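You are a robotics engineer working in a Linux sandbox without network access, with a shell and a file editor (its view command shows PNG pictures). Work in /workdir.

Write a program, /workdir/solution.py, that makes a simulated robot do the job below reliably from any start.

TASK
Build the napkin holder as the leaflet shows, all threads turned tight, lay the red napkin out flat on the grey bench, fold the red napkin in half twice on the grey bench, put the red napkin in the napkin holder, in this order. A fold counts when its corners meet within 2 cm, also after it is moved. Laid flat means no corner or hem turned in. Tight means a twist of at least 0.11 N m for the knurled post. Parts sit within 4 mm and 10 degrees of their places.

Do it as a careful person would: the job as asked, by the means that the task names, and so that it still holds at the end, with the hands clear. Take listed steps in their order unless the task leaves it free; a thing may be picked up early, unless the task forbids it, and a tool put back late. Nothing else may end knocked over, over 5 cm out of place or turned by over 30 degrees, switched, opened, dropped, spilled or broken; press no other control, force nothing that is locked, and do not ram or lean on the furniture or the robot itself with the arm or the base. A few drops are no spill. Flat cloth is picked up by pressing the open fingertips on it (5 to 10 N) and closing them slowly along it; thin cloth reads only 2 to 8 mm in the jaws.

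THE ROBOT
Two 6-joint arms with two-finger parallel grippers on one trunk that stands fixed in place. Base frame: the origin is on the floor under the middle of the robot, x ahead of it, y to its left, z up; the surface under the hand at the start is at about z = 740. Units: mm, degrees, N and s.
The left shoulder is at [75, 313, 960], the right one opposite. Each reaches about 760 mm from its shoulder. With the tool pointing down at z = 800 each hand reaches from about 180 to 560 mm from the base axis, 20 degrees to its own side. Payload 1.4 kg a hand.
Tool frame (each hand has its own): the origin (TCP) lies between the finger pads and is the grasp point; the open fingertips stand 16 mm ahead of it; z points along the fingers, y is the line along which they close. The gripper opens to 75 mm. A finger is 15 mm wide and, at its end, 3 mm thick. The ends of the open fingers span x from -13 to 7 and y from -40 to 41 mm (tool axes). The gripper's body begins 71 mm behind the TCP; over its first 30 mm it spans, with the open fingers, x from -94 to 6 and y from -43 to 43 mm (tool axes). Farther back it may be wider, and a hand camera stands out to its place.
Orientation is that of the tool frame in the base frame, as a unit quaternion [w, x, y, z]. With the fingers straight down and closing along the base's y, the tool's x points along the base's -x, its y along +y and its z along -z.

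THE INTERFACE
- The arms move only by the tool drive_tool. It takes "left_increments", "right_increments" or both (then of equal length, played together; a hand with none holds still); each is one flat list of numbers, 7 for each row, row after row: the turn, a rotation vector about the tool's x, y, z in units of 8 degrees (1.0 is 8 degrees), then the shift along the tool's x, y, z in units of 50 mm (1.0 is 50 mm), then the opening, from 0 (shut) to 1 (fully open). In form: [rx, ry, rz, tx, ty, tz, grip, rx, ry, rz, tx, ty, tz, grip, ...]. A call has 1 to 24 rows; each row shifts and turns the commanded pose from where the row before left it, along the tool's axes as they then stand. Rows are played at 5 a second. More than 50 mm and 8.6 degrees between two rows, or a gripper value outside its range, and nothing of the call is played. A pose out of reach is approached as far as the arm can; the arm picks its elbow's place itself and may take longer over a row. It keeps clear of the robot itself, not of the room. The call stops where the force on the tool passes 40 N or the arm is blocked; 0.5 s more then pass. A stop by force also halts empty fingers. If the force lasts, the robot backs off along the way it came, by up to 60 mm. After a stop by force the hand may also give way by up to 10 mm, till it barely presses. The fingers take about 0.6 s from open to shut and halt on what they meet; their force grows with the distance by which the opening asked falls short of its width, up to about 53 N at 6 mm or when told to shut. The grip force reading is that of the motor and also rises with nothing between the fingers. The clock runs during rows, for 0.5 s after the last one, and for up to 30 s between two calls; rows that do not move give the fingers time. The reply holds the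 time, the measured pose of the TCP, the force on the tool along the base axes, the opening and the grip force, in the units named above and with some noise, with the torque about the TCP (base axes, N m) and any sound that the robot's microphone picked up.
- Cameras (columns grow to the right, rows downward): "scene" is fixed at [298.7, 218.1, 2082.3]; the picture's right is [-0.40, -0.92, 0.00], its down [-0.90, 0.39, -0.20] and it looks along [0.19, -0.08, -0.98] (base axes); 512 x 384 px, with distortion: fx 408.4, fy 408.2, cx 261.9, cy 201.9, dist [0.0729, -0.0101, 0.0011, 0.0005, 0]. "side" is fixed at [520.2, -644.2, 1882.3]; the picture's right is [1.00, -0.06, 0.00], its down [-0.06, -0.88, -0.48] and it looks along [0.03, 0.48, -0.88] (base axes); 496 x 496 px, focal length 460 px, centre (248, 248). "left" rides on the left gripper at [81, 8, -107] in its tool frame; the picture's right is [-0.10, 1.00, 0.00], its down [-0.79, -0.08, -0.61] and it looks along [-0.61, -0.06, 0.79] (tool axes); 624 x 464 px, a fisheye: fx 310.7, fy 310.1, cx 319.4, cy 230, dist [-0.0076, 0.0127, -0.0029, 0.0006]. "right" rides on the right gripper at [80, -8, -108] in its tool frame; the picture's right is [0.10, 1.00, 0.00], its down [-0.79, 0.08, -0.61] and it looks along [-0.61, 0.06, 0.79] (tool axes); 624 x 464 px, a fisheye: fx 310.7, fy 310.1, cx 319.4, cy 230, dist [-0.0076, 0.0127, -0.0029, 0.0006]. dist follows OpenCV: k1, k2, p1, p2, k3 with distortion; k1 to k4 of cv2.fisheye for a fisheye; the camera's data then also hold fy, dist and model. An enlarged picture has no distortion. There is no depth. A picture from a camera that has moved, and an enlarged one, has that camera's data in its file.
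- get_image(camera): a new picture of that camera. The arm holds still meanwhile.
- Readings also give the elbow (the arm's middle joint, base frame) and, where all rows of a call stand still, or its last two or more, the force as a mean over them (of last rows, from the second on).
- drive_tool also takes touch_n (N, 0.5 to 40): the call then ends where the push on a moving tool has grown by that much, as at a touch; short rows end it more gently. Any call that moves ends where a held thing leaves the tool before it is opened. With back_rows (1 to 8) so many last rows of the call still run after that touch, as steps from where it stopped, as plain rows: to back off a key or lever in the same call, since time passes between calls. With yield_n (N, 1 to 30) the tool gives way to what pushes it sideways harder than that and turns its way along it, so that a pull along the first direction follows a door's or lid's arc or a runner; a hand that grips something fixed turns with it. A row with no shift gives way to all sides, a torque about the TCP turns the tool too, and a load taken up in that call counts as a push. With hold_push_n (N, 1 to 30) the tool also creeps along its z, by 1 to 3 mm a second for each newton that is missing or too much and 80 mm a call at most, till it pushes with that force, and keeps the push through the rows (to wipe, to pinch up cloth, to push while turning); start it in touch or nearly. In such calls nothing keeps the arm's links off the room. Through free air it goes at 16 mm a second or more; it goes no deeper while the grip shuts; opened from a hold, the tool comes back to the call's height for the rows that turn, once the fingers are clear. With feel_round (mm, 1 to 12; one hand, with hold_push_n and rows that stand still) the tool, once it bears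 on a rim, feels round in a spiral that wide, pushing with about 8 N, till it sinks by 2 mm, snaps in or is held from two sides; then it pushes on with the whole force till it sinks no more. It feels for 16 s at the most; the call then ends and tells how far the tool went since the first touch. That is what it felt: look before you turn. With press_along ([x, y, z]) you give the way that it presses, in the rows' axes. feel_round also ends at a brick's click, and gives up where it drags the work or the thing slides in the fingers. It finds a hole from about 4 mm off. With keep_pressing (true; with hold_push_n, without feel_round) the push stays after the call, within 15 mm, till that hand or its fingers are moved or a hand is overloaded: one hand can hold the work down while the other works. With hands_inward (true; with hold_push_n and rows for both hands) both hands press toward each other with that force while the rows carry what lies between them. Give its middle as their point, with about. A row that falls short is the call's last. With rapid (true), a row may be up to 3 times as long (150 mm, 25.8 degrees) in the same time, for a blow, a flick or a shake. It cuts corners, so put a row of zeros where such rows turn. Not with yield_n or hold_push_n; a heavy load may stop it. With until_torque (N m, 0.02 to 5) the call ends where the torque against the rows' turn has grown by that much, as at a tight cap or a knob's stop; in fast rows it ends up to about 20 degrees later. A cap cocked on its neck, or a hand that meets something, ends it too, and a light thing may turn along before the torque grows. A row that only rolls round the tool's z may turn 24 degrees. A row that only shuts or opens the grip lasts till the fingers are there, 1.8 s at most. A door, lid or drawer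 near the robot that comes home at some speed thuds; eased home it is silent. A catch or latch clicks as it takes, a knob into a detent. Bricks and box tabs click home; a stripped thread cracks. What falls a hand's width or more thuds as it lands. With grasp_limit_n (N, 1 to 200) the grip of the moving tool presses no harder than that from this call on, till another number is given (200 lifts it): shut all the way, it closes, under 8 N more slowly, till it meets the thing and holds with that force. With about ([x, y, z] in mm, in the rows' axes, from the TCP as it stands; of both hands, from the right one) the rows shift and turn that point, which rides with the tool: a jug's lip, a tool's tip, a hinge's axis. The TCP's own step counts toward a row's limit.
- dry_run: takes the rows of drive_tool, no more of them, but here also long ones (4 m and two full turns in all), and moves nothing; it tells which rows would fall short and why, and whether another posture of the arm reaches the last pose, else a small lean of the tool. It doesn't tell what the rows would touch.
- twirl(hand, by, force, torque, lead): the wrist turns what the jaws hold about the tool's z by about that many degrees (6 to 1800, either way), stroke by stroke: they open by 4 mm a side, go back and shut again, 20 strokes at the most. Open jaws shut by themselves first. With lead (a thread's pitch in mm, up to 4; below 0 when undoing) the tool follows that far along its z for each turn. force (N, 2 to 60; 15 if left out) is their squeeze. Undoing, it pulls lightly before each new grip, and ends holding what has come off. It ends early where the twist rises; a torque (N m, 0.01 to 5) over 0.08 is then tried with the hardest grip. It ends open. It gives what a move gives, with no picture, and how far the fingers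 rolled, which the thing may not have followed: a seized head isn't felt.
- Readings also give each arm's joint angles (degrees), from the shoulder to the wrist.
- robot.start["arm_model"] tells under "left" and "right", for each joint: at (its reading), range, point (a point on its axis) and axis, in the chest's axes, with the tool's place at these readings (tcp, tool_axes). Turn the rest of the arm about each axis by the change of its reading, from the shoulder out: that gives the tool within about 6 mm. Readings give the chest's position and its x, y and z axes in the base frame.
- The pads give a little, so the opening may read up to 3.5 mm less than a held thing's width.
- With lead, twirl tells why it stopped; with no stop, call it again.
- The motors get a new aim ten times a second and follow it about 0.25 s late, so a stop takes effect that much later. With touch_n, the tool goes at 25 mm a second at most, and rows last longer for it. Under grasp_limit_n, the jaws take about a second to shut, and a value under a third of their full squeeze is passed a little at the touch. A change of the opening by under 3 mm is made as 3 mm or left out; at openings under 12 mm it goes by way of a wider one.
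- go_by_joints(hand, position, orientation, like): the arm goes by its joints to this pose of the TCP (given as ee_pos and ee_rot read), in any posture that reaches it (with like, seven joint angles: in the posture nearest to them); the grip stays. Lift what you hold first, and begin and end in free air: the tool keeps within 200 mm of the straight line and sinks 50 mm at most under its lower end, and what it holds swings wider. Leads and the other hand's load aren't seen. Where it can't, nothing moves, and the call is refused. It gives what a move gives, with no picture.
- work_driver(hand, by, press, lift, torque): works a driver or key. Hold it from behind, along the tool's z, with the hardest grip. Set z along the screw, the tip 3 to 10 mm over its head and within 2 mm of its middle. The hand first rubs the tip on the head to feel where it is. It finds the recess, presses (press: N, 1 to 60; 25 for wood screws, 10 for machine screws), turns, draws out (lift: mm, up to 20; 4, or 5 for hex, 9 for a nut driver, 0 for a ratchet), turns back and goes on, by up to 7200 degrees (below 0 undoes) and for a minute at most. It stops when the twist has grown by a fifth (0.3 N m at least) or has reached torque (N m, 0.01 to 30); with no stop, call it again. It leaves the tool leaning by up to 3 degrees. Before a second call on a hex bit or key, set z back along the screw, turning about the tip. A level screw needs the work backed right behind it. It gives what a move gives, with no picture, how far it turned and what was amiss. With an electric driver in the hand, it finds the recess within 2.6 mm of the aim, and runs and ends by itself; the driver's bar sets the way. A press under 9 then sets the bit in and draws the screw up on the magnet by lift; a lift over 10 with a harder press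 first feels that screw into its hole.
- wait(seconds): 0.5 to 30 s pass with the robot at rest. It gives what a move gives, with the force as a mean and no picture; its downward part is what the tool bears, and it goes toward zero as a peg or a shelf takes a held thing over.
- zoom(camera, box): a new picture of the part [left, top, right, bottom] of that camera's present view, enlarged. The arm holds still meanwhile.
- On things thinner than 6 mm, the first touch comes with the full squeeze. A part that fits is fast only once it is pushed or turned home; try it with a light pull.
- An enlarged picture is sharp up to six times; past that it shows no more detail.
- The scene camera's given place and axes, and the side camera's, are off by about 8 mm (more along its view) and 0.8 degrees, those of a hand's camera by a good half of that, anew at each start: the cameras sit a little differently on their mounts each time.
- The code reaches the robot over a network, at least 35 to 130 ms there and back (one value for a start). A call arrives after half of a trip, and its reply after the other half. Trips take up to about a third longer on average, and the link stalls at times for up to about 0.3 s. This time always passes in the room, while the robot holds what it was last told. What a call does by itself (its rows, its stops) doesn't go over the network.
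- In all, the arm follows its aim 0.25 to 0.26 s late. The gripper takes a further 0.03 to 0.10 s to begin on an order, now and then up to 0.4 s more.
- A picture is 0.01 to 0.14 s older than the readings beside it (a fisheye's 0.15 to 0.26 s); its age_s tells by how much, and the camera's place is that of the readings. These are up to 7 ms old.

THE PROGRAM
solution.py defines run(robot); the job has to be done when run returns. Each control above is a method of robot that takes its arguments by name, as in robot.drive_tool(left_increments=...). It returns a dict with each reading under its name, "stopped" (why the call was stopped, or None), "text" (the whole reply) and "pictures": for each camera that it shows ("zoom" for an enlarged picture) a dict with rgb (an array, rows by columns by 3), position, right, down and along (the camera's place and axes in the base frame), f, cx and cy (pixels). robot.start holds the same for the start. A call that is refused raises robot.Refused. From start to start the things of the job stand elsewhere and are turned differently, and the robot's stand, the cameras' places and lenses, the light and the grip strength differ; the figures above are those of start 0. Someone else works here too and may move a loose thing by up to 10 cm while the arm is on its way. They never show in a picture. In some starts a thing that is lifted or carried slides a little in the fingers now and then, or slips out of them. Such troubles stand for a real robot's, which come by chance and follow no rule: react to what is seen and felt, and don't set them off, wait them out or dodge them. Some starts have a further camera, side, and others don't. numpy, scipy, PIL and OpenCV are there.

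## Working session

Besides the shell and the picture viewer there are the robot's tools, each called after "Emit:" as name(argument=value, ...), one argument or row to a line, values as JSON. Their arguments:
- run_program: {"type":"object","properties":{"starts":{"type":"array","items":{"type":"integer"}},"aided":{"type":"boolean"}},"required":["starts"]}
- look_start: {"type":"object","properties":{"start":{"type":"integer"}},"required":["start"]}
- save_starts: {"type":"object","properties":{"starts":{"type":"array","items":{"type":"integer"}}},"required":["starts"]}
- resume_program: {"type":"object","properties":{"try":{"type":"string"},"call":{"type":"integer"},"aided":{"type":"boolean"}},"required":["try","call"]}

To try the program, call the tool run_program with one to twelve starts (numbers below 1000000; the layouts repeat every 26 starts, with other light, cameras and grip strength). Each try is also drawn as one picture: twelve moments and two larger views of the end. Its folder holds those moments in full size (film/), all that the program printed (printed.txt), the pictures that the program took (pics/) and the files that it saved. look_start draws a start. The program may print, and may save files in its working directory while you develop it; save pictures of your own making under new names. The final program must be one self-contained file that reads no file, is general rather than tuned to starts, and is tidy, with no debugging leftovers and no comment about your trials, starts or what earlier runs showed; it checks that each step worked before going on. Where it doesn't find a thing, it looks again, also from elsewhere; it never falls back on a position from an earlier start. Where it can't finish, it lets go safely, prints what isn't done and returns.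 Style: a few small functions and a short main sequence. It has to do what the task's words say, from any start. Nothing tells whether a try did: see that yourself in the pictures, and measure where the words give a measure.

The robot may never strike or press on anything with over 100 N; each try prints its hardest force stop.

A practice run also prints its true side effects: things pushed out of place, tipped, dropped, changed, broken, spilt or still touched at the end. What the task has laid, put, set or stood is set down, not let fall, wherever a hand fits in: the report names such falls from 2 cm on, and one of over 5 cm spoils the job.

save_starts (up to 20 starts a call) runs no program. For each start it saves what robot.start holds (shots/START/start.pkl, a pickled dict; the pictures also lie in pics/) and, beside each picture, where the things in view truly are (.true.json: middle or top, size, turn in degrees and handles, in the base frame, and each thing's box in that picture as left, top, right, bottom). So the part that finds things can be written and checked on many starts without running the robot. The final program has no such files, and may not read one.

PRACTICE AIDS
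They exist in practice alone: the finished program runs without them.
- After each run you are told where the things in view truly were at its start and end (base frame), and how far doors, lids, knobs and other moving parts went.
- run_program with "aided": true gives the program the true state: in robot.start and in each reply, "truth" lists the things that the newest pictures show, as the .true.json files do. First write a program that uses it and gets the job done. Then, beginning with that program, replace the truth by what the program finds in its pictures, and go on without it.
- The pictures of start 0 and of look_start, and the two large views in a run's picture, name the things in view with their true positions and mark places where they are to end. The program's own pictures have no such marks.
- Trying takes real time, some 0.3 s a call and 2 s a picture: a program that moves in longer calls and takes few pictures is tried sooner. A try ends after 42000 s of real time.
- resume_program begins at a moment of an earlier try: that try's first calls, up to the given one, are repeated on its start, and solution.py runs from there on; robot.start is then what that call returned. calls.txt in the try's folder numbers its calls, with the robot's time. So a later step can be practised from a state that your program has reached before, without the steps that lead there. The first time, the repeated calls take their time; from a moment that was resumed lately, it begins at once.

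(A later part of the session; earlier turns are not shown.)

View /workdir/a.png

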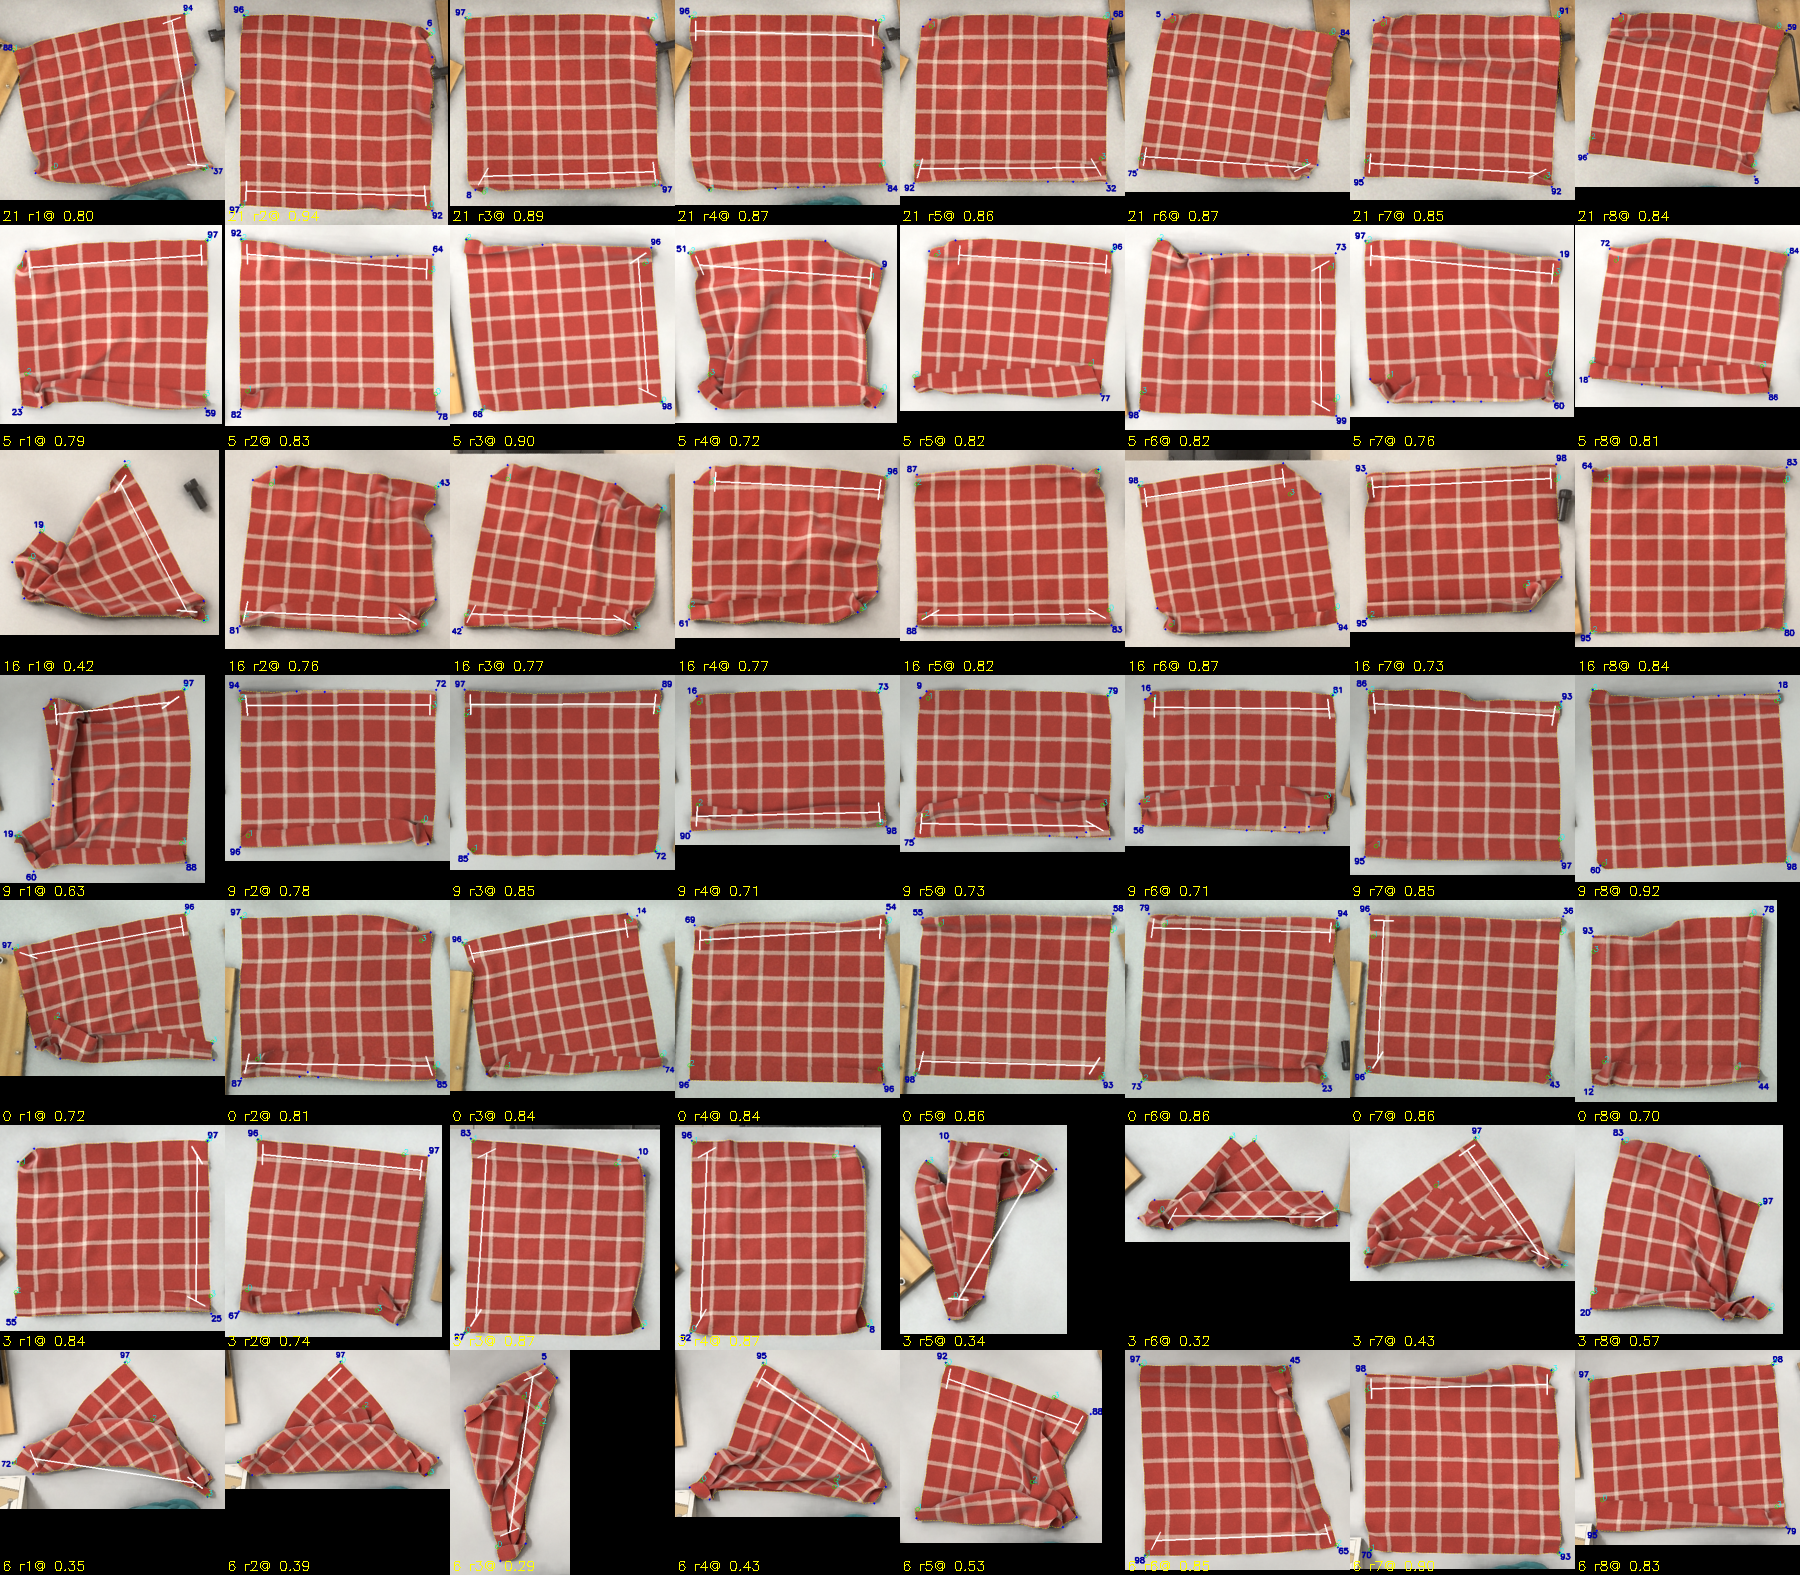

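```bash
cd /workdir && cat dev/vc.py | head -40; cat > dev/lands.py <<'E'
# lands.py RUN... : lower corners before each rapid pull, and how they landed
from vc import *
import glob,re
rows=[]
for run in sys.argv[1:]:
  for d in sorted(glob.glob(f'/workdir/runs/{run}_start*')):
    r=d.split('/')[-1]; C=calls(r); log=open(d+'/log.txt').read()
    cks=[(int(n),k) for k,n in re.findall(r'checkpoint (\w+): call (\d+)',log)]
    def tc(n):
        t=[t for t in C[n][2].get('truth',[]) if t['name']=='red napkin']
        return np.array(t[0]['own_corners']) if t else None
    for n,(name,a,rep) in enumerate(C):
        if a.get('rapid') and 'left_increments' in a and 'right_increments' in a:
            nxt=[k for m,k in cks if m>n]
            if not nxt or nxt[0][0]!='r' or tc(n-1) is None: continue
            b=C[n-1][2]; H=np.array([b['left_ee_pos'],b['right_ee_pos']]); E=np.array([rep['left_ee_pos'],rep['right_ee_pos']])
            way=np.sign((E-H)[:,0].mean()); T=tc(n-1); low=np.argsort(T[:,2])[:2]
            if T[low,2].max()>830: continue
            c=cl(r,nxt[0]); 
            for i in low:
                dep=c.read(c.depth,c.tc[i:i+1,:2])[0]
                h=H[np.argmin(abs(H[:,1]-T[i,1]))]
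                # tuck = how far the true corner lies from the outline's nearest sharp tip
                tip=min(c.tips,key=lambda t:norm(t.place-c.tc[i,:2]))
                rows.append((r,nxt[0],int(way),len(a['left_increments'])//7,T[i,2]-740,(T[i,0]-H[:,0].mean())*way,abs(T[i,1]-H[:,1].mean()),norm(tip.place-c.tc[i,:2]),c.tc[i,2]-740))
import pickle; pickle.dump(rows,open('/tmp/lands.pkl','wb'))
for way in (1,-1):
    R=np.array([r[3:] for r in rows if r[2]==way]); print('way',way,len(R),'rows',np.bincount(R[:,0].astype(int)))
    for lo,hi in ((-9,2),(2,6),(6,12),(12,20),(20,35),(35,55),(55,99)):
        m=(R[:,1]>lo)&(R[:,1]<=hi)
        if m.any(): print(f'  z {lo}..{hi}: n {m.sum()} clean {(R[m,4]<9).mean():.2f} tucks',np.sort(R[m,4]).round().astype(int)[::max(1,m.sum()//14)], 'fwd',np.percentile(R[m,2],[10,50,90]).round())
E
./py dev/lands.py 059 062 063 2>&1 | tail -20
```

```text
from util import *
def cl(run,name):
    v=kept(run,name); low,high=v.on_level(box((0,v.size[0]-1),(0,v.size[1]-1),(0,))[:,:2],742).min(0)[:2],v.on_level(box((0,v.size[0]-1),(0,v.size[1]-1),(0,))[:,:2],742).max(0)[:2]
    c=Cloth(Plan(v,742,np.maximum(low,(120,-800)),np.minimum(high,(900,600)),1.0),v.grey); c.tc=(np.array(v.truth[0]['own_corners'])+v.off)[:,:2] if v.truth else []; c.open=v.truth[0]['lies_open'] if v.truth else 0
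    c.marks=getattr(v,'marks',[])
    return c
def drawcloth(c,extra=(),scale=1.0,pad=40):
    im=c.plan.rgb.copy(); P=lambda p: tuple(int(round(v)) for v in c.plan.cells(p)[::-1])
    for p in c.outline[::3]: im[P(p)[::-1]]=(255,255,0)
    for t in c.tips:
        cv2.circle(im,P(t.place),2,(0,0,255),-1)
        if t.true>0.05: cv2.putText(im,'%d'%(t.true*100),P(t.place-14*unit(t.ways.sum(0))+[4,-10]),0,.5,(0,0,160),2)
    for i,p in enumerate(extra): cv2.circle(im,P(p),4,(0,255,0),1); cv2.putText(im,str(i),P(p),0,.5,(0,255,255),1)
    for a,b in getattr(c,'marks',[]): cv2.line(im,P(a),P(b),(255,255,255),2)
    u=c.plan.cells(c.outline); a=np.maximum(u.min(0)-pad,0).astype(int); b=(u.max(0)+pad).astype(int)
    return cv2.resize(im[a[0]:b[0],a[1]:b[1]],None,fx=scale,fy=scale,interpolation=cv2.INTER_CUBIC)
Traceback (most recent call last):
  File "/workdir/dev/lands.py", line 25, in <module>
    rows.append((r,nxt[0],int(way),len(a['left_increments'])//7,T[i,2]-740,(T[i,0]-H[:,0].mean())*way,abs(T[i,1]-H[:,1].mean()),norm(tip.place-c.tc[i,:2]),c.tc[i,2]-740))
                                                                                                                                                           ~~~~^^^^^
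IndexError: index 2 is out of bounds for axis 1 with size 2
```

```bash
cd /workdir && sed -i 's/,c.tc\[i,2\]-740))/))/' dev/lands.py && ./py dev/lands.py 059 062 063 2>&1 | tail -20
```

```text
way 1 168 rows [  0   0   0 168]
  z -9..2: n 84 clean 0.49 tucks [ 0  1  1  2  3  4  5 14 15 18 29 31 34 37] fwd [-20.   3.  23.]
  z 2..6: n 14 clean 0.50 tucks [ 1  2  2  3  5  7  9 12 16 17 19 21 28 72] fwd [ 3. 11. 24.]
  z 6..12: n 18 clean 0.44 tucks [ 1  3  4  4  5  6  7  8 14 15 16 17 32 37 40 40 50 64] fwd [-14.  13.  39.]
  z 12..20: n 12 clean 0.33 tucks [ 2  2  3  3  9 16 18 28 29 31 47 67] fwd [-8. 16. 42.]
  z 20..35: n 14 clean 0.79 tucks [ 0  1  1  3  3  3  3  4  4  7  9 24 30 31] fwd [-2. 22. 37.]
  z 35..55: n 16 clean 0.62 tucks [ 1  1  2  2  2  3  3  4  5  8 14 19 23 32 64 77] fwd [-42.   4.  39.]
  z 55..99: n 10 clean 0.70 tucks [ 1  2  3  3  3  4  5 10 14 29] fwd [-99.   7.  19.]
way -1 102 rows [ 0  0  0 96  6]
  z -9..2: n 9 clean 1.00 tucks [0 1 2 2 2 4 4 7 7] fwd [-47. -22. -15.]
  z 2..6: n 13 clean 1.00 tucks [0 0 1 1 1 2 2 2 2 3 3 3 3] fwd [-43. -38. -26.]
  z 6..12: n 17 clean 0.88 tucks [ 1  1  2  2  2  2  2  2  3  4  5  5  5  7  7 14 15] fwd [-36. -28. -16.]
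  z 12..20: n 20 clean 0.90 tucks [ 2  2  2  2  2  2  2  3  3  3  4  5  5  6  6  6  7  9 10 12] fwd [-45. -35. -14.]
  z 20..35: n 17 clean 1.00 tucks [0 2 2 2 2 2 3 4 4 4 4 4 5 5 6 7 8] fwd [-47. -34. -23.]
  z 35..55: n 18 clean 0.83 tucks [ 0  1  1  2  2  2  2  2  3  3  3  4  5  8  9 12 13 13] fwd [-42. -25. -11.]
  z 55..99: n 8 clean 0.88 tucks [ 1  1  2  3  5  5  5 13] fwd [-69. -26.  -7.]
```

```bash
cd /workdir
cat > dev/tipdata.py <<'E'
from vc import *
import glob,pickle
out=[]
for f in sorted(glob.glob('/workdir/runs/06[23]_start*/r[1-9].png')+glob.glob('/workdir/runs/059_start*/r[1-9].png')):
    r,n=f.split('/')[-2],f.split('/')[-1][:-4]
    try: c=cl(r,n)
    except Exception as e: continue
    if not len(c.tc): continue
    for t in c.tips:
        if t.true>0.1:
            d=norm(c.tc-t.place).min(); g=np.arange(-6,100)
            patch=c.read(c.red,t.place+g[:,None,None]*t.ways[0]+g[None,:,None]*t.ways[1])
            out.append((r,n,t.true,d,patch))
pickle.dump(out,open('/tmp/tips.pkl','wb'))
E
./py dev/tipdata.py; ./py - <<'E'
import pickle,numpy as np,cv2
from scipy import ndimage
from util import save
T=pickle.load(open('/tmp/tips.pkl','rb')); print(len(T))
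def first(p): 
    q=ndimage.gaussian_filter1d(p[6+12:6+64,6+7:6+28].mean(1),2); return 12+q.argmin()
F=np.array([(t[2],t[3],first(t[4]),first(t[4].T)) for t in T])
for lo,hi in ((0,4),(4,7),(7,11),(11,20),(20,99)):
    m=(F[:,1]>=lo)&(F[:,1]<hi)&(F[:,0]>0.4); v=F[m,2:]
    print(lo,hi,m.sum(),'min',np.percentile(v.min(1),[5,25,50,75,95]),'max',np.percentile(v.max(1),[5,25,50,75,95]))
good=[t[4] for t in T if t[3]<4 and t[2]>0.8]; M=np.mean(good+[g.T for g in good],0)
print(M[:,14:30].mean(1).round(2)[::2])
E
```

```text
504
0 4 185 min [31.2 34.  35.  40.  43. ] max [34. 36. 42. 43. 44.]
4 7 61 min [25. 33. 34. 39. 43.] max [35. 36. 41. 43. 45.]
7 11 31 min [24.  28.5 33.  38.5 43. ] max [35.5 38.5 42.  49.  63. ]
11 20 35 min [15.5 25.  37.  43.  44. ] max [35. 42. 46. 59. 63.]
20 99 137 min [12.  31.  35.  42.  45.2] max [34. 43. 46. 53. 63.]
[0.   0.01 0.05 0.26 0.62 0.73 0.75 0.75 0.75 0.75 0.75 0.75 0.75 0.75 0.75 0.75 0.74 0.72 0.63 0.53 0.48 0.45 0.42 0.44 0.47 0.5  0.56 0.66 0.73 0.75 0.75 0.75 0.75
 0.75 0.75 0.75 0.75 0.75 0.75 0.74 0.73 0.71 0.65 0.55 0.49 0.46 0.45 0.44 0.46 0.49 0.52 0.59 0.68]
```

```bash
cd /workdir && ./py - <<'E'
from vc import *
import glob
from scipy import signal
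for f in sorted(glob.glob('/workdir/runs/06[123]_start*/r[1-9].png')+glob.glob('/workdir/runs/059_start*/r[1-9].png')):
    r,n=f.split('/')[-2],f.split('/')[-1][:-4]
    v=kept(r,n)
    if not v.truth or v.truth[0]['lies_open']<0.94: continue
    c=cl(r,n); print(r,n,c.open,'sides',norm(c.tc-np.roll(c.tc,-1,0)).round())
    for i in range(4):
        a,b,d=c.tc[i],c.tc[(i+1)%4],c.tc[(i-1)%4]; w=unit(b-a); u=np.arange(-20,400.)
        p=np.mean([c.read(c.red,a+u[:,None]*w+k*unit(d-a)) for k in range(12,26,2)],0); q=ndimage.gaussian_filter1d(p,2)
        e=u[np.flatnonzero(p>0.38)[[0,-1]]]; s=u[signal.find_peaks(-q,prominence=0.1)[0]]
        print('   ',i,(i+1)%4,'edges',e,'len',e[1]-e[0],'stripes',s-e[0],'end',e[1]-s[-1] if len(s) else 0)
E
```

```text
059_start0 r5 0.96 sides [357. 359. 369. 360.]
    0 1 edges [  0. 368.] len 368.0 stripes [ 40.  89. 139. 188. 237. 286. 334.] end 34.0
    1 2 edges [ -6. 358.] len 364.0 stripes [ 40.  89. 138. 188. 237. 284. 331.] end 33.0
    2 3 edges [ -1. 368.] len 369.0 stripes [ 33.  81. 130. 179. 229. 278. 327.] end 42.0
    3 0 edges [  0. 360.] len 360.0 stripes [ 33.  81. 130. 178. 227. 275. 321.] end 39.0
059_start3 r2 0.98 sides [374. 373. 373. 350.]
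    0 1 edges [  5. 375.] len 370.0 stripes [ 40.  88. 137. 187. 237. 286. 335.] end 35.0
    1 2 edges [ -2. 372.] len 374.0 stripes [ 42.  93. 142. 193. 243. 293. 340.] end 34.0
    2 3 edges [ -1. 374.] len 375.0 stripes [ 34.  84. 134. 184. 234. 284. 334.] end 41.0
    3 0 edges [  1. 355.] len 354.0 stripes [ 31.  80. 130. 179. 229. 279. 313.] end 41.0
059_start5 r4 0.96 sides [364. 367. 372. 359.]
    0 1 edges [  4. 367.] len 363.0 stripes [ 36.  84. 133. 183. 232. 281. 329.] end 34.0
    1 2 edges [  0. 363.] len 363.0 stripes [ 40.  89. 139. 187. 236. 285. 334.] end 29.0
    2 3 edges [  0. 372.] len 372.0 stripes [ 31.  79. 129. 179. 229. 280. 329.] end 43.0
    3 0 edges [  0. 363.] len 363.0 stripes [ 35.  84. 134. 184. 234. 284. 324.] end 39.0
062_start11 r6 0.96 sides [370. 366. 366. 357.]
    0 1 edges [  1. 374.] len 373.0 stripes [ 41.  90. 140. 190. 239. 290. 339.] end 34.0
    1 2 edges [ -2. 366.] len 368.0 stripes [ 41.  90. 139. 189. 239. 289. 337.] end 31.0
    2 3 edges [ -3. 366.] len 369.0 stripes [ 33.  83. 133. 182. 232. 281. 330.] end 39.0
    3 0 edges [  0. 357.] len 357.0 stripes [ 31.  77. 127. 177. 227. 277. 314.] end 43.0
063_start11 r2 0.97 sides [364. 376. 366. 371.]
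    0 1 edges [  2. 365.] len 363.0 stripes [ 42.  90. 139. 189. 238. 285. 334.] end 29.0
    1 2 edges [ -1. 375.] len 376.0 stripes [ 42.  92. 142. 192. 242. 292. 342.] end 34.0
    2 3 edges [ -1. 366.] len 367.0 stripes [ 31.  80. 130. 178. 228. 277. 325.] end 42.0
    3 0 edges [  1. 372.] len 371.0 stripes [ 35.  83. 133. 181. 231. 280. 329.] end 42.0
063_start13 r8 0.95 sides [368. 373. 358. 362.]
    0 1 edges [  1. 371.] len 370.0 stripes [ 41.  91. 140. 190. 240. 289. 337.] end 33.0
    1 2 edges [  0. 369.] len 369.0 stripes [ 40.  89. 139. 189. 239. 289. 339.] end 30.0
    2 3 edges [ -4. 362.] len 366.0 stripes [ 35.  85. 227.] end 139.0
    3 0 edges [  5. 362.] len 357.0 stripes [ 22.  69. 120. 171. 221. 270. 319.] end 38.0
063_start21 r2 0.94 sides [362. 367. 362. 334.]
    0 1 edges [ -2. 364.] len 366.0 stripes [ 41.  87. 137. 186. 236. 284. 332.] end 34.0
    1 2 edges [  1. 367.] len 366.0 stripes [ 42.  91. 140. 190. 240. 290. 336.] end 30.0
    2 3 edges [ -2. 352.] len 354.0 stripes [ 33.  82. 131. 181. 230. 281. 332.] end 22.0
    3 0 edges [-10. 340.] len 350.0 stripes [ 26.  70. 118. 166. 210. 260. 310.] end 40.0
063_start24 r8 0.96 sides [358. 362. 357. 372.]
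    0 1 edges [  3. 357.] len 354.0 stripes [ 38.  89. 139. 189. 235. 279. 326.] end 28.0
    1 2 edges [ -9. 359.] len 368.0 stripes [ 42.  91. 140. 189. 238. 287. 334.] end 34.0
    2 3 edges [  0. 360.] len 360.0 stripes [ 33.  78. 124. 172. 222. 272. 321. 341.] end 19.0
    3 0 edges [ -2. 374.] len 376.0 stripes [ 35.  84. 134. 184. 235. 285. 335.] end 41.0
```

```bash
cd /workdir
grep -A14 "checkpoint r8" runs/063_start24/log.txt | cut -c1-160;  ./py - <<'E'
from vc import *
r='063_start24'
for f in ('f1','f2'):
  for n in ('pinch_left','hang_side','down_side'):
    v=kept(r,f'{f}_{n}'); T=np.array(v.truth[0]['own_corners'])+v.off
    tips=[carry(p,(0,0,16)) for p,w in v.hands]
    print(f,n,'tips',np.round(tips).tolist(),'corners',T.round().tolist())
    print('    dist to nearer tip',[ (int(np.argmin([norm(t-p) for p in tips])),round(min(norm(t-p) for p in tips))) for t in T])
  print(f,np.round(np.array(kept(r,f).truth[0]['own_corners'])+v.off).tolist())
E
./py dev/pick.py 063 4 440 24/r8@ 24/f1@ 24/t@ 24/f2@
```

```text
[checkpoint r8: call 233]
r8 open 0.96 share 1.01: sim 401 real 1727 call 233
   plan 5 [('left', [449.0, 286.0], -89, [0, 15, 30]), ('right', [455.0, -68.0], -89, [0, 22, 30])] [329. 120. 742.]
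   seen left [-2 -1] 0.97690696 0.77008056640625
   seen right [-3  4] 0.94854736 0.7696533203125
   pinched 1.5 [('left', 2.2), ('right', 2.1)]
   lift None [2.2, 2.1]
   pull None
   down None [2.2, 2.1]
[checkpoint f1: call 260]
f1 open 0.49 share 0.52: sim 442 real 1868 call 260
   turn 45 [420. 100. 742.] 2.366863905325444 17.536371946495315
   turn -45 [420. 120. 742.] 0.591715976331361 inf
   turn 60 [430.  70. 742.] 3.4085305719921104 16.70303861316198
   turn -60 [430. 120. 742.] 0.591715976331361 inf
f1 pinch_left tips [[451.0, 282.0, 744.0], [458.0, -61.0, 747.0]] corners [[319.0, -92.0, 741.0], [614.0, -53.0, 741.0], [595.0, 312.0, 744.0], [286.0, 280.0, 748.0]]
    dist to nearer tip [(1, 142), (1, 157), (0, 148), (0, 164)]
f1 hang_side tips [[525.0, 296.0, 930.0], [528.0, -55.0, 940.0]] corners [[527.0, -68.0, 757.0], [540.0, -53.0, 788.0], [551.0, 311.0, 776.0], [514.0, 304.0, 756.0]]
    dist to nearer tip [(1, 183), (1, 152), (0, 157), (0, 174)]
f1 down_side tips [[329.0, 300.0, 749.0], [330.0, -49.0, 753.0]] corners [[506.0, -59.0, 741.0], [486.0, -42.0, 742.0], [486.0, 327.0, 746.0], [496.0, 316.0, 741.0]]
    dist to nearer tip [(1, 177), (1, 157), (0, 160), (0, 168)]
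f1 [[507.0, -55.0, 741.0], [488.0, -38.0, 741.0], [480.0, 330.0, 747.0], [489.0, 321.0, 741.0]]
f2 pinch_left tips [[464.0, 130.0, 745.0], [390.0, 19.0, 748.0]] corners [[630.0, 43.0, 741.0], [604.0, 40.0, 742.0], [344.0, 243.0, 747.0], [358.0, 244.0, 741.0]]
    dist to nearer tip [(0, 188), (0, 167), (0, 164), (0, 155)]
f2 hang_side tips [[530.0, 134.0, 904.0], [538.0, 0.0, 917.0]] corners [[545.0, 128.0, 741.0], [539.0, 125.0, 744.0], [503.0, 138.0, 741.0], [527.0, 158.0, 744.0]]
    dist to nearer tip [(0, 164), (0, 160), (0, 165), (0, 161)]
f2 down_side tips [[354.0, 143.0, 749.0], [340.0, 7.0, 751.0]] corners [[524.0, 149.0, 741.0], [509.0, 144.0, 746.0], [484.0, 152.0, 741.0], [503.0, 166.0, 742.0]]
    dist to nearer tip [(0, 171), (0, 156), (0, 131), (0, 151)]
f2 [[527.0, 151.0, 741.0], [516.0, 144.0, 747.0], [487.0, 153.0, 741.0], [508.0, 167.0, 741.0]]
```

View /workdir/a.png

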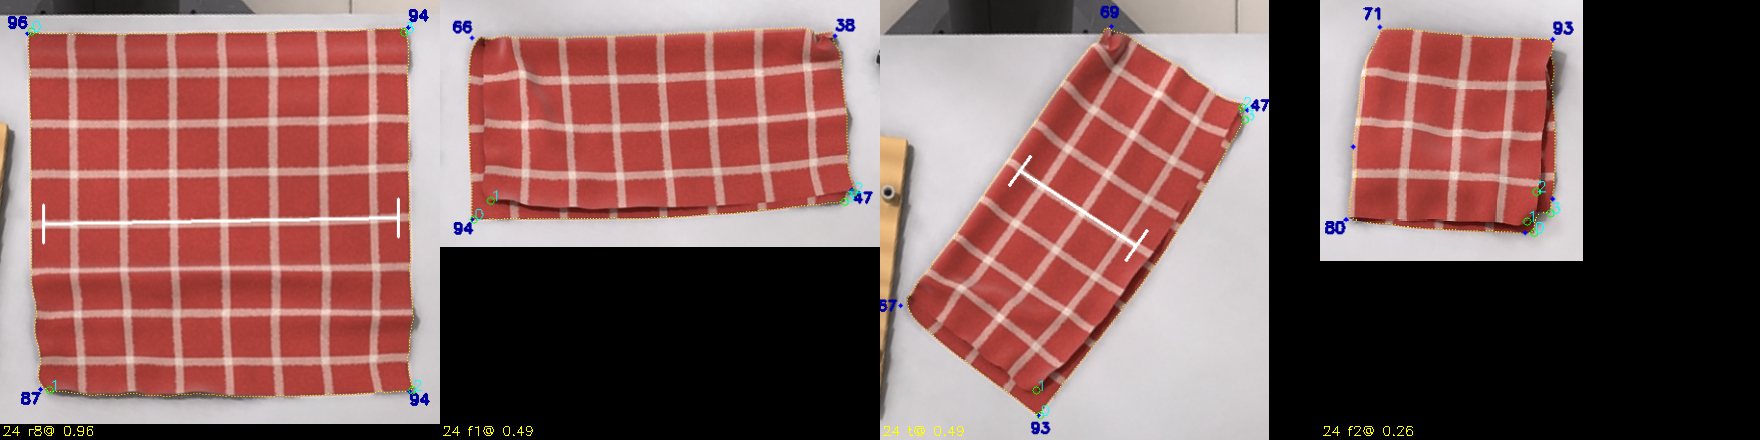

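```bash
cd /workdir && grep -n "class Plan" -A32 src/*.py | cut -d- -f3- | head -60; grep -n "def shaded" -A12 src/*.py | cut -d- -f3-; cat > dev/pv.py <<'E'
# pv.py run name... : hand views rectified in the pinch frame
from vc import *
def rect(v,half=(180,70)):
    T=v.tool; tip=carry(T,(0,0,16)); u=unit(T[:3,1]*[1,1,0]); w=np.cross(Z,u)
    g=np.mgrid[-half[1]:half[1],-half[0]:half[0]]; P=tip*[1,1,0]+[0,0,742]+g[1][...,None]*u+g[0][...,None]*w*-np.sign(w@T[:3,0])
    px=v.project(P.reshape(-1,3)).reshape(*P.shape[:2],2).astype(np.float32)
    return cv2.remap(v.rgb,px[...,0],px[...,1],cv2.INTER_LINEAR)
if __name__=='__main__':
    ims=[]
    for a in sys.argv[1:]:
        r,n=a.split('/'); im=cv2.resize(rect(kept(r,n)),None,fx=2,fy=2,interpolation=cv2.INTER_CUBIC)
        for k in (-129,-79,-29,0,29,79,129): cv2.line(im,(360+2*k,0),(360+2*k,280),(0,255,255),1)
        cv2.putText(im,a,(2,275),0,.45,(255,255,0),1); ims.append(im)
    while len(ims)%2: ims.append(ims[0]*0)
    save('/workdir/a.png',np.vstack([np.hstack(ims[i:i+2]) for i in range(0,len(ims),2)]))
E
./py dev/pv.py 063_start24/f1_pinch_left 063_start24/f1_pinch_right 063_start24/f2_pinch_left 063_start24/f2_pinch_right
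```

```text
src/d_survey.py:8:class Plan:
    """A picture redrawn as seen from straight above, for one height."""

    def __init__(self, view, z, low, high, cell):
        self.low, self.cell = np.array(low[:2], float), cell
        self.points = np.dstack(np.meshgrid(np.arange(low[0], high[0], cell), np.arange(low[1], high[1], cell), [z], indexing="ij"))
        pixels = view.project(self.points)
        self.seen = view.inside(pixels)
        self.rgb = sample(view.rgb, pixels)
        self.logs = np.log(cv2.GaussianBlur(self.rgb.astype(np.float32), (0, 0), 0.8) + 20)

    def cells(self, points):
        return (np.asarray(points)[..., :2] - self.low) / self.cell

    def place(self, cells):
        return self.low + np.asarray(cells) * self.cell


def best_rectangle(plan, score, half, band, yaws):
    """The flat pose of the rectangle that has the highest scores just inside and the lowest just outside."""
    span = int((norm(half) + band) / plan.cell) + 1
    grid = np.dstack(np.mgrid[-span:span + 1, -span:span + 1]) * plan.cell
    best = (-np.inf, None)
    for yaw in yaws:
        over = (np.abs(grid @ turn(Z, yaw)[:2, :2]) - half).max(-1)
        kernel = np.float32(-np.sign(over) * (np.abs(over) < band))
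        match = cv2.filter2D(np.float32(score * plan.seen), -1, kernel, borderType=cv2.BORDER_CONSTANT)
        cell = np.unravel_index(match.argmax(), match.shape)
        if match[cell] > best[0]:
            best = (match[cell], flat_pose(*plan.place(cell), yaw))
    return best[1]


src/e_parts.py:97:def shaded(plan, view, balls):
    """The cells of a plan that balls hide from the camera."""
    mask, camera = np.zeros(plan.seen.shape, np.uint8), at(view.pose)
    for ball in balls[balls[:, 2] < camera[2] - 30]:
        scale = (plan.points[0, 0, 2] - camera[2]) / (ball[2] - camera[2])
        row, column = plan.cells(camera + (ball[:3] - camera) * scale)
        cv2.circle(mask, (int(column), int(row)), int((ball[3] * 1.15 + 3) * scale / plan.cell), 1, -1)
    return mask > 0


def bench_plan(room, view, z, cell):
    """A plan of the bench top, in which what the arms hide counts as unseen."""
    corners = carry(room.bench, box(*np.outer(BENCH_SIZE / 2, (-1, 1)), (0,)))
```

View /workdir/a.png

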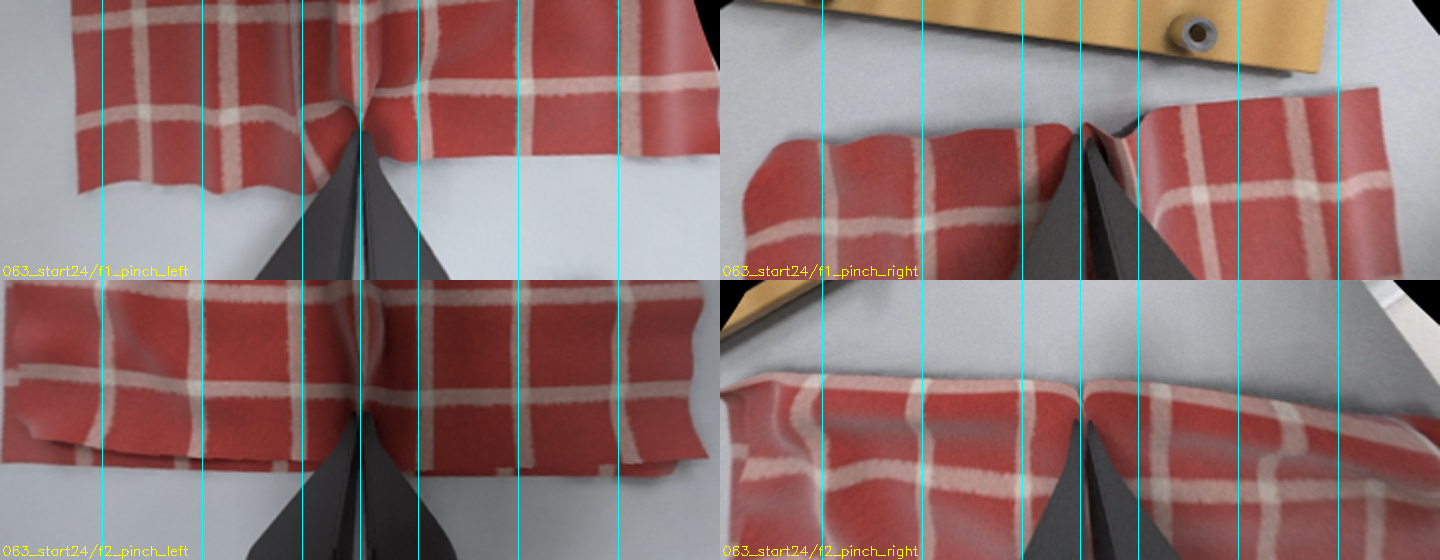

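```bash
cd /workdir && grep -n "def loadck" -A12 dev/util.py; cat > dev/pinchtrace.py <<'E'
# pinchtrace.py RUN ck first last : true fingertip poses per call; rectified hand pictures
from pv import *
run,ck,a,b=sys.argv[1],*map(int,sys.argv[2:5])
room=loadck(run,ck); room=room[0] if isinstance(room,tuple) else room; C=calls(run); ims=[]
for n in range(a,b+1):
    name,args,r=C[n]
    if 'left_ee_pos' not in r: continue
    out=f'{n} {name[:5]} {max([len(v)//7 for k,v in args.items() if k.endswith("ments")] or [0])}'
    for h in room.rig.hands:
        h.update(r); T=h.pose; out+=f' | {carry(T,(0,0,16)).round(1)} tilt {np.degrees(np.arcsin(T[2,1]*np.sign(T[0,1]))):.1f} w{h.width} F{h.force.round()}'
    t=[t for t in r.get('truth',[]) if t['name']=='red napkin']
    print(out)
    if name=='get_image' and args['camera'] in('left','right'):
        h=getattr(room.rig,args['camera']); v=h.mounted(View(r['pictures'][args['camera']]))
        im=cv2.resize(rect(v),None,fx=2,fy=2,interpolation=cv2.INTER_CUBIC)
        for k in (-150,-100,-50,0,50,100,150): cv2.line(im,(360+2*k,0),(360+2*k,280),(0,255,255),1)
        cv2.putText(im,f'{n} {h.name} u={v.tool[:2,1].round(1)}',(2,275),0,.45,(255,255,0),1); ims.append(im)
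while len(ims)%2: ims.append(ims[0]*0)
save('/workdir/a.png',np.vstack([np.hstack(ims[i:i+2]) for i in range(0,len(ims),2)]))
E
./py dev/pinchtrace.py 063_start24 233 234 249; ./py dev/pinchtrace.py 063_start24 233 234 249 >/dev/null
```

```text
62:def loadck(run,n):
63-    import lib
64-    class U(pickle.Unpickler):
65-        def persistent_load(s,i): return None if i=='robot' else getattr(lib,i[2:])
66-    return U(open(f'/workdir/runs/{run}/ck_{n}.pkl','rb')).load()[:2]
67-def drawcloth(c,extra=(),scale=1.0,pad=40):
68-    im=c.plan.rgb.copy(); P=lambda p: tuple(int(round(v)) for v in c.plan.cells(p)[::-1])
69-    for p in c.outline[::3]: im[P(p)[::-1]]=(255,255,0)
70-    for t in c.tips():
71-        p,d,a=t[:3]; cv2.line(im,P(p),P(p+20*d),(0,0,255),1); cv2.putText(im,'%d'%a,P(p-18*d),0,.4,(0,0,0),1)
72-    for i,p in enumerate(extra): cv2.circle(im,P(p),4,(0,255,0),1); cv2.putText(im,str(i),P(p),0,.45,(0,255,255),1)
73-    u=c.plan.cells(c.outline); a=np.maximum(u.min(0)-pad,0).astype(int); b=(u.max(0)+pad).astype(int)
74-    return cv2.resize(im[a[0]:b[0],a[1]:b[1]],None,fx=scale,fy=scale,interpolation=cv2.INTER_CUBIC)
234 drive 15 | [444.8 289.  784.3] tilt -0.4 w41.9 F[-2. -0.  0.] | [ 201.  -469.2  958.9] tilt 0.5 w55.4 F[1. 0. 0.]
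235 drive 18 | [444.9 289.2 784.4] tilt -0.4 w41.9 F[-1. -0.  0.] | [453.  -72.9 790.8] tilt 0.2 w42.3 F[-8. -6.  0.]
236 drive 3 | [446.4 290.2 743.7] tilt -1.6 w41.9 F[-7. -0.  3.] | [455.6 -71.3 749.6] tilt -0.8 w42.3 F[1. 0. 1.]
237 drive 1 | [448.  287.5 744. ] tilt -1.4 w41.9 F[-3.  0.  1.] | [456.  -68.8 747.1] tilt -1.2 w42.3 F[-2. -1.  1.]
240 drive 1 | [448.1 285.5 744.5] tilt -1.4 w41.9 F[-1.  1.  0.] | [455.2 -66.5 747.3] tilt -1.2 w42.3 F[-2. -1.  1.]
241 drive 1 | [446.  285.3 744.8] tilt -2.0 w41.9 F[-6.  0.  1.] | [454.8 -65.3 747.2] tilt -1.4 w42.3 F[-3. -3.  1.]
242 drive 1 | [447.1 284.3 744.8] tilt -1.6 w41.9 F[ 2.  1. -1.] | [454.4 -63.1 747.4] tilt -1.1 w42.3 F[4. 2. 3.]
243 drive 5 | [447.3 286.3 741.3] tilt -1.5 w41.7 F[ 1. -0. 16.] | [454.2 -64.5 745. ] tilt -1.5 w42.1 F[ 2.  2. 15.]
244 drive 8 | [452.1 285.2 741. ] tilt -0.6 w2.4 F[ 2.  1. 17.] | [458.3 -62.5 744.5] tilt -0.4 w2.2 F[ 2.  2. 16.]
245 drive 4 | [450.6 282.4 743.5] tilt -1.0 w2.2 F[-2.  1.  0.] | [458.1 -61.2 746.8] tilt -0.2 w2.1 F[ 0. -1.  3.]
248 drive 10 | [525.1 294.3 977.4] tilt 14.6 w2.2 F[ 5. -1.  3.] | [528.  -56.4 984. ] tilt 26.2 w2.1 F[6. 5. 3.]
249 drive 2 | [525.  295.6 930. ] tilt 14.2 w2.2 F[7. 1. 2.] | [527.7 -54.6 939.2] tilt 22.1 w2.1 F[-10.  -8.  -4.]Traceback (most recent call last):
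  File "/workdir/dev/pinchtrace.py", line 19, in <module>
    save('/workdir/a.png',np.vstack([np.hstack(ims[i:i+2]) for i in range(0,len(ims),2)]))
                          ~~~~~~~~~^^^^^^^^^^^^^^^^^^^^^^^^^^^^^^^^^^^^^^^^^^^^^^^^^^^^^^
    return _nx.concatenate(arrs, 0, dtype=dtype, casting=casting)
           ~~~~~~~~~~~~~~~^^^^^^^^^^^^^^^^^^^^^^^^^^^^^^^^^^^^^^^
ValueError: need at least one array to concatenate
Traceback (most recent call last):
  File "/workdir/dev/pinchtrace.py", line 19, in <module>
    save('/workdir/a.png',np.vstack([np.hstack(ims[i:i+2]) for i in range(0,len(ims),2)]))
                          ~~~~~~~~~^^^^^^^^^^^^^^^^^^^^^^^^^^^^^^^^^^^^^^^^^^^^^^^^^^^^^^
ValueError: need at least one array to concatenate
```

View /workdir/a.png

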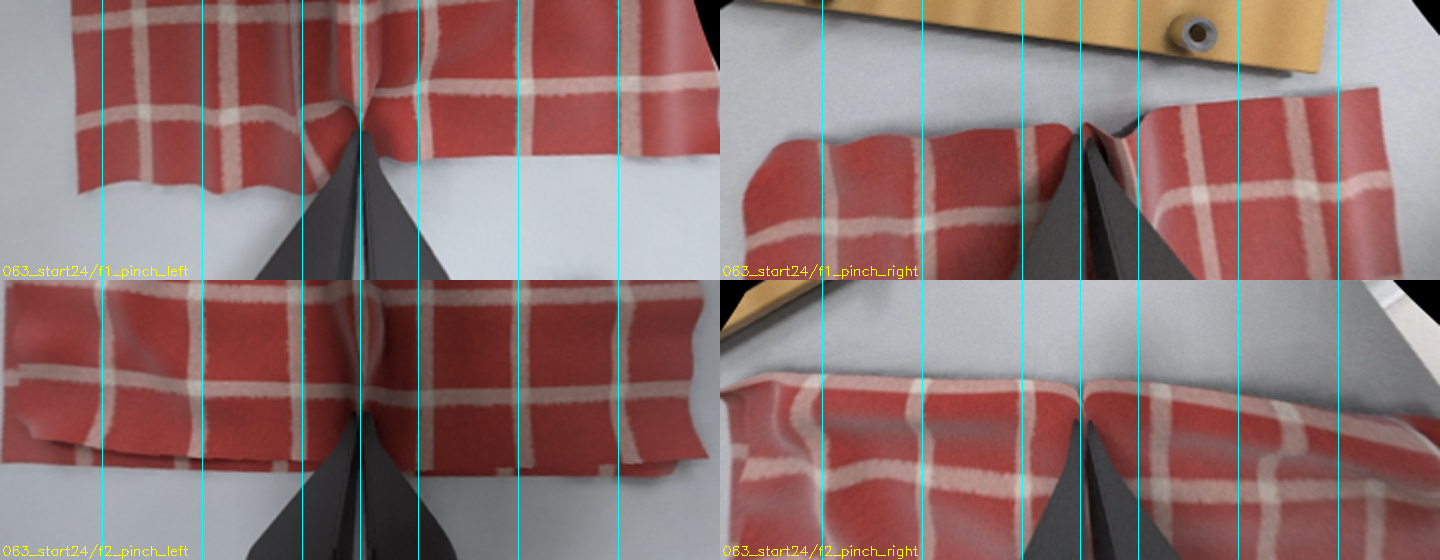

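```bash
cd /workdir && cat > dev/lengths.py <<'E'
from vc import *
import glob,re
rows=[]
for run in sys.argv[1:]:
  for d in sorted(glob.glob(f'/workdir/runs/{run}_start*')):
    r=d.split('/')[-1]; C=calls(r); log=open(d+'/log.txt').read()
    cks=[(int(n),k) for k,n in re.findall(r'checkpoint (\w+): call (\d+)',log)]
    for n,(name,a,rep) in enumerate(C):
        if a.get('rapid') and 'left_increments' in a and 'right_increments' in a:
            prev=[k for m,k in cks if m<n][-1]; b=C[n-4][2]
            t=[t for t in b.get('truth',[]) if t['name']=='red napkin']
            if prev[0]!='r' or not t or not os.path.exists(f'{d}/{prev}.pk'): continue
            T=np.array(t[0]['own_corners']); H=np.array([b['left_ee_pos'],b['right_ee_pos']]); c=cl(r,prev)
            if not len(c.marks): continue
            p,q=c.marks[0]; w=square_to(unit(q-p)); w*=np.sign((c.centre-p)@w)
            L=np.sort(H[:,2].mean()-14-T[:,2])[::-1][:2]
            rows.append((c.share,((c.outline-p)@w).max()-21,*L,norm(H[0]-H[1])))
R=np.array(rows); R=R[R[:,0].argsort()]
for lo,hi in((0,.35),(.35,.6),(.6,.8),(.8,.88),(.88,1.2)):
    m=(R[:,0]>lo)&(R[:,0]<=hi); P=lambda v:np.percentile(v,[5,25,50,75,95]).round()
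    print(lo,hi,m.sum(),'longest',P(R[m,2]),'second',P(R[m,3]),'longest-est',P(R[m,2]-R[m,1]),'second-est',P(R[m,3]-R[m,1]))
E
./py dev/lengths.py 062 063
```

```text
Traceback (most recent call last):
  File "/workdir/dev/lengths.py", line 12, in <module>
    if prev[0]!='r' or not t or not os.path.exists(f'{d}/{prev}.pk'): continue
                                    ^^
NameError: name 'os' is not defined. Did you forget to import 'os'?
```

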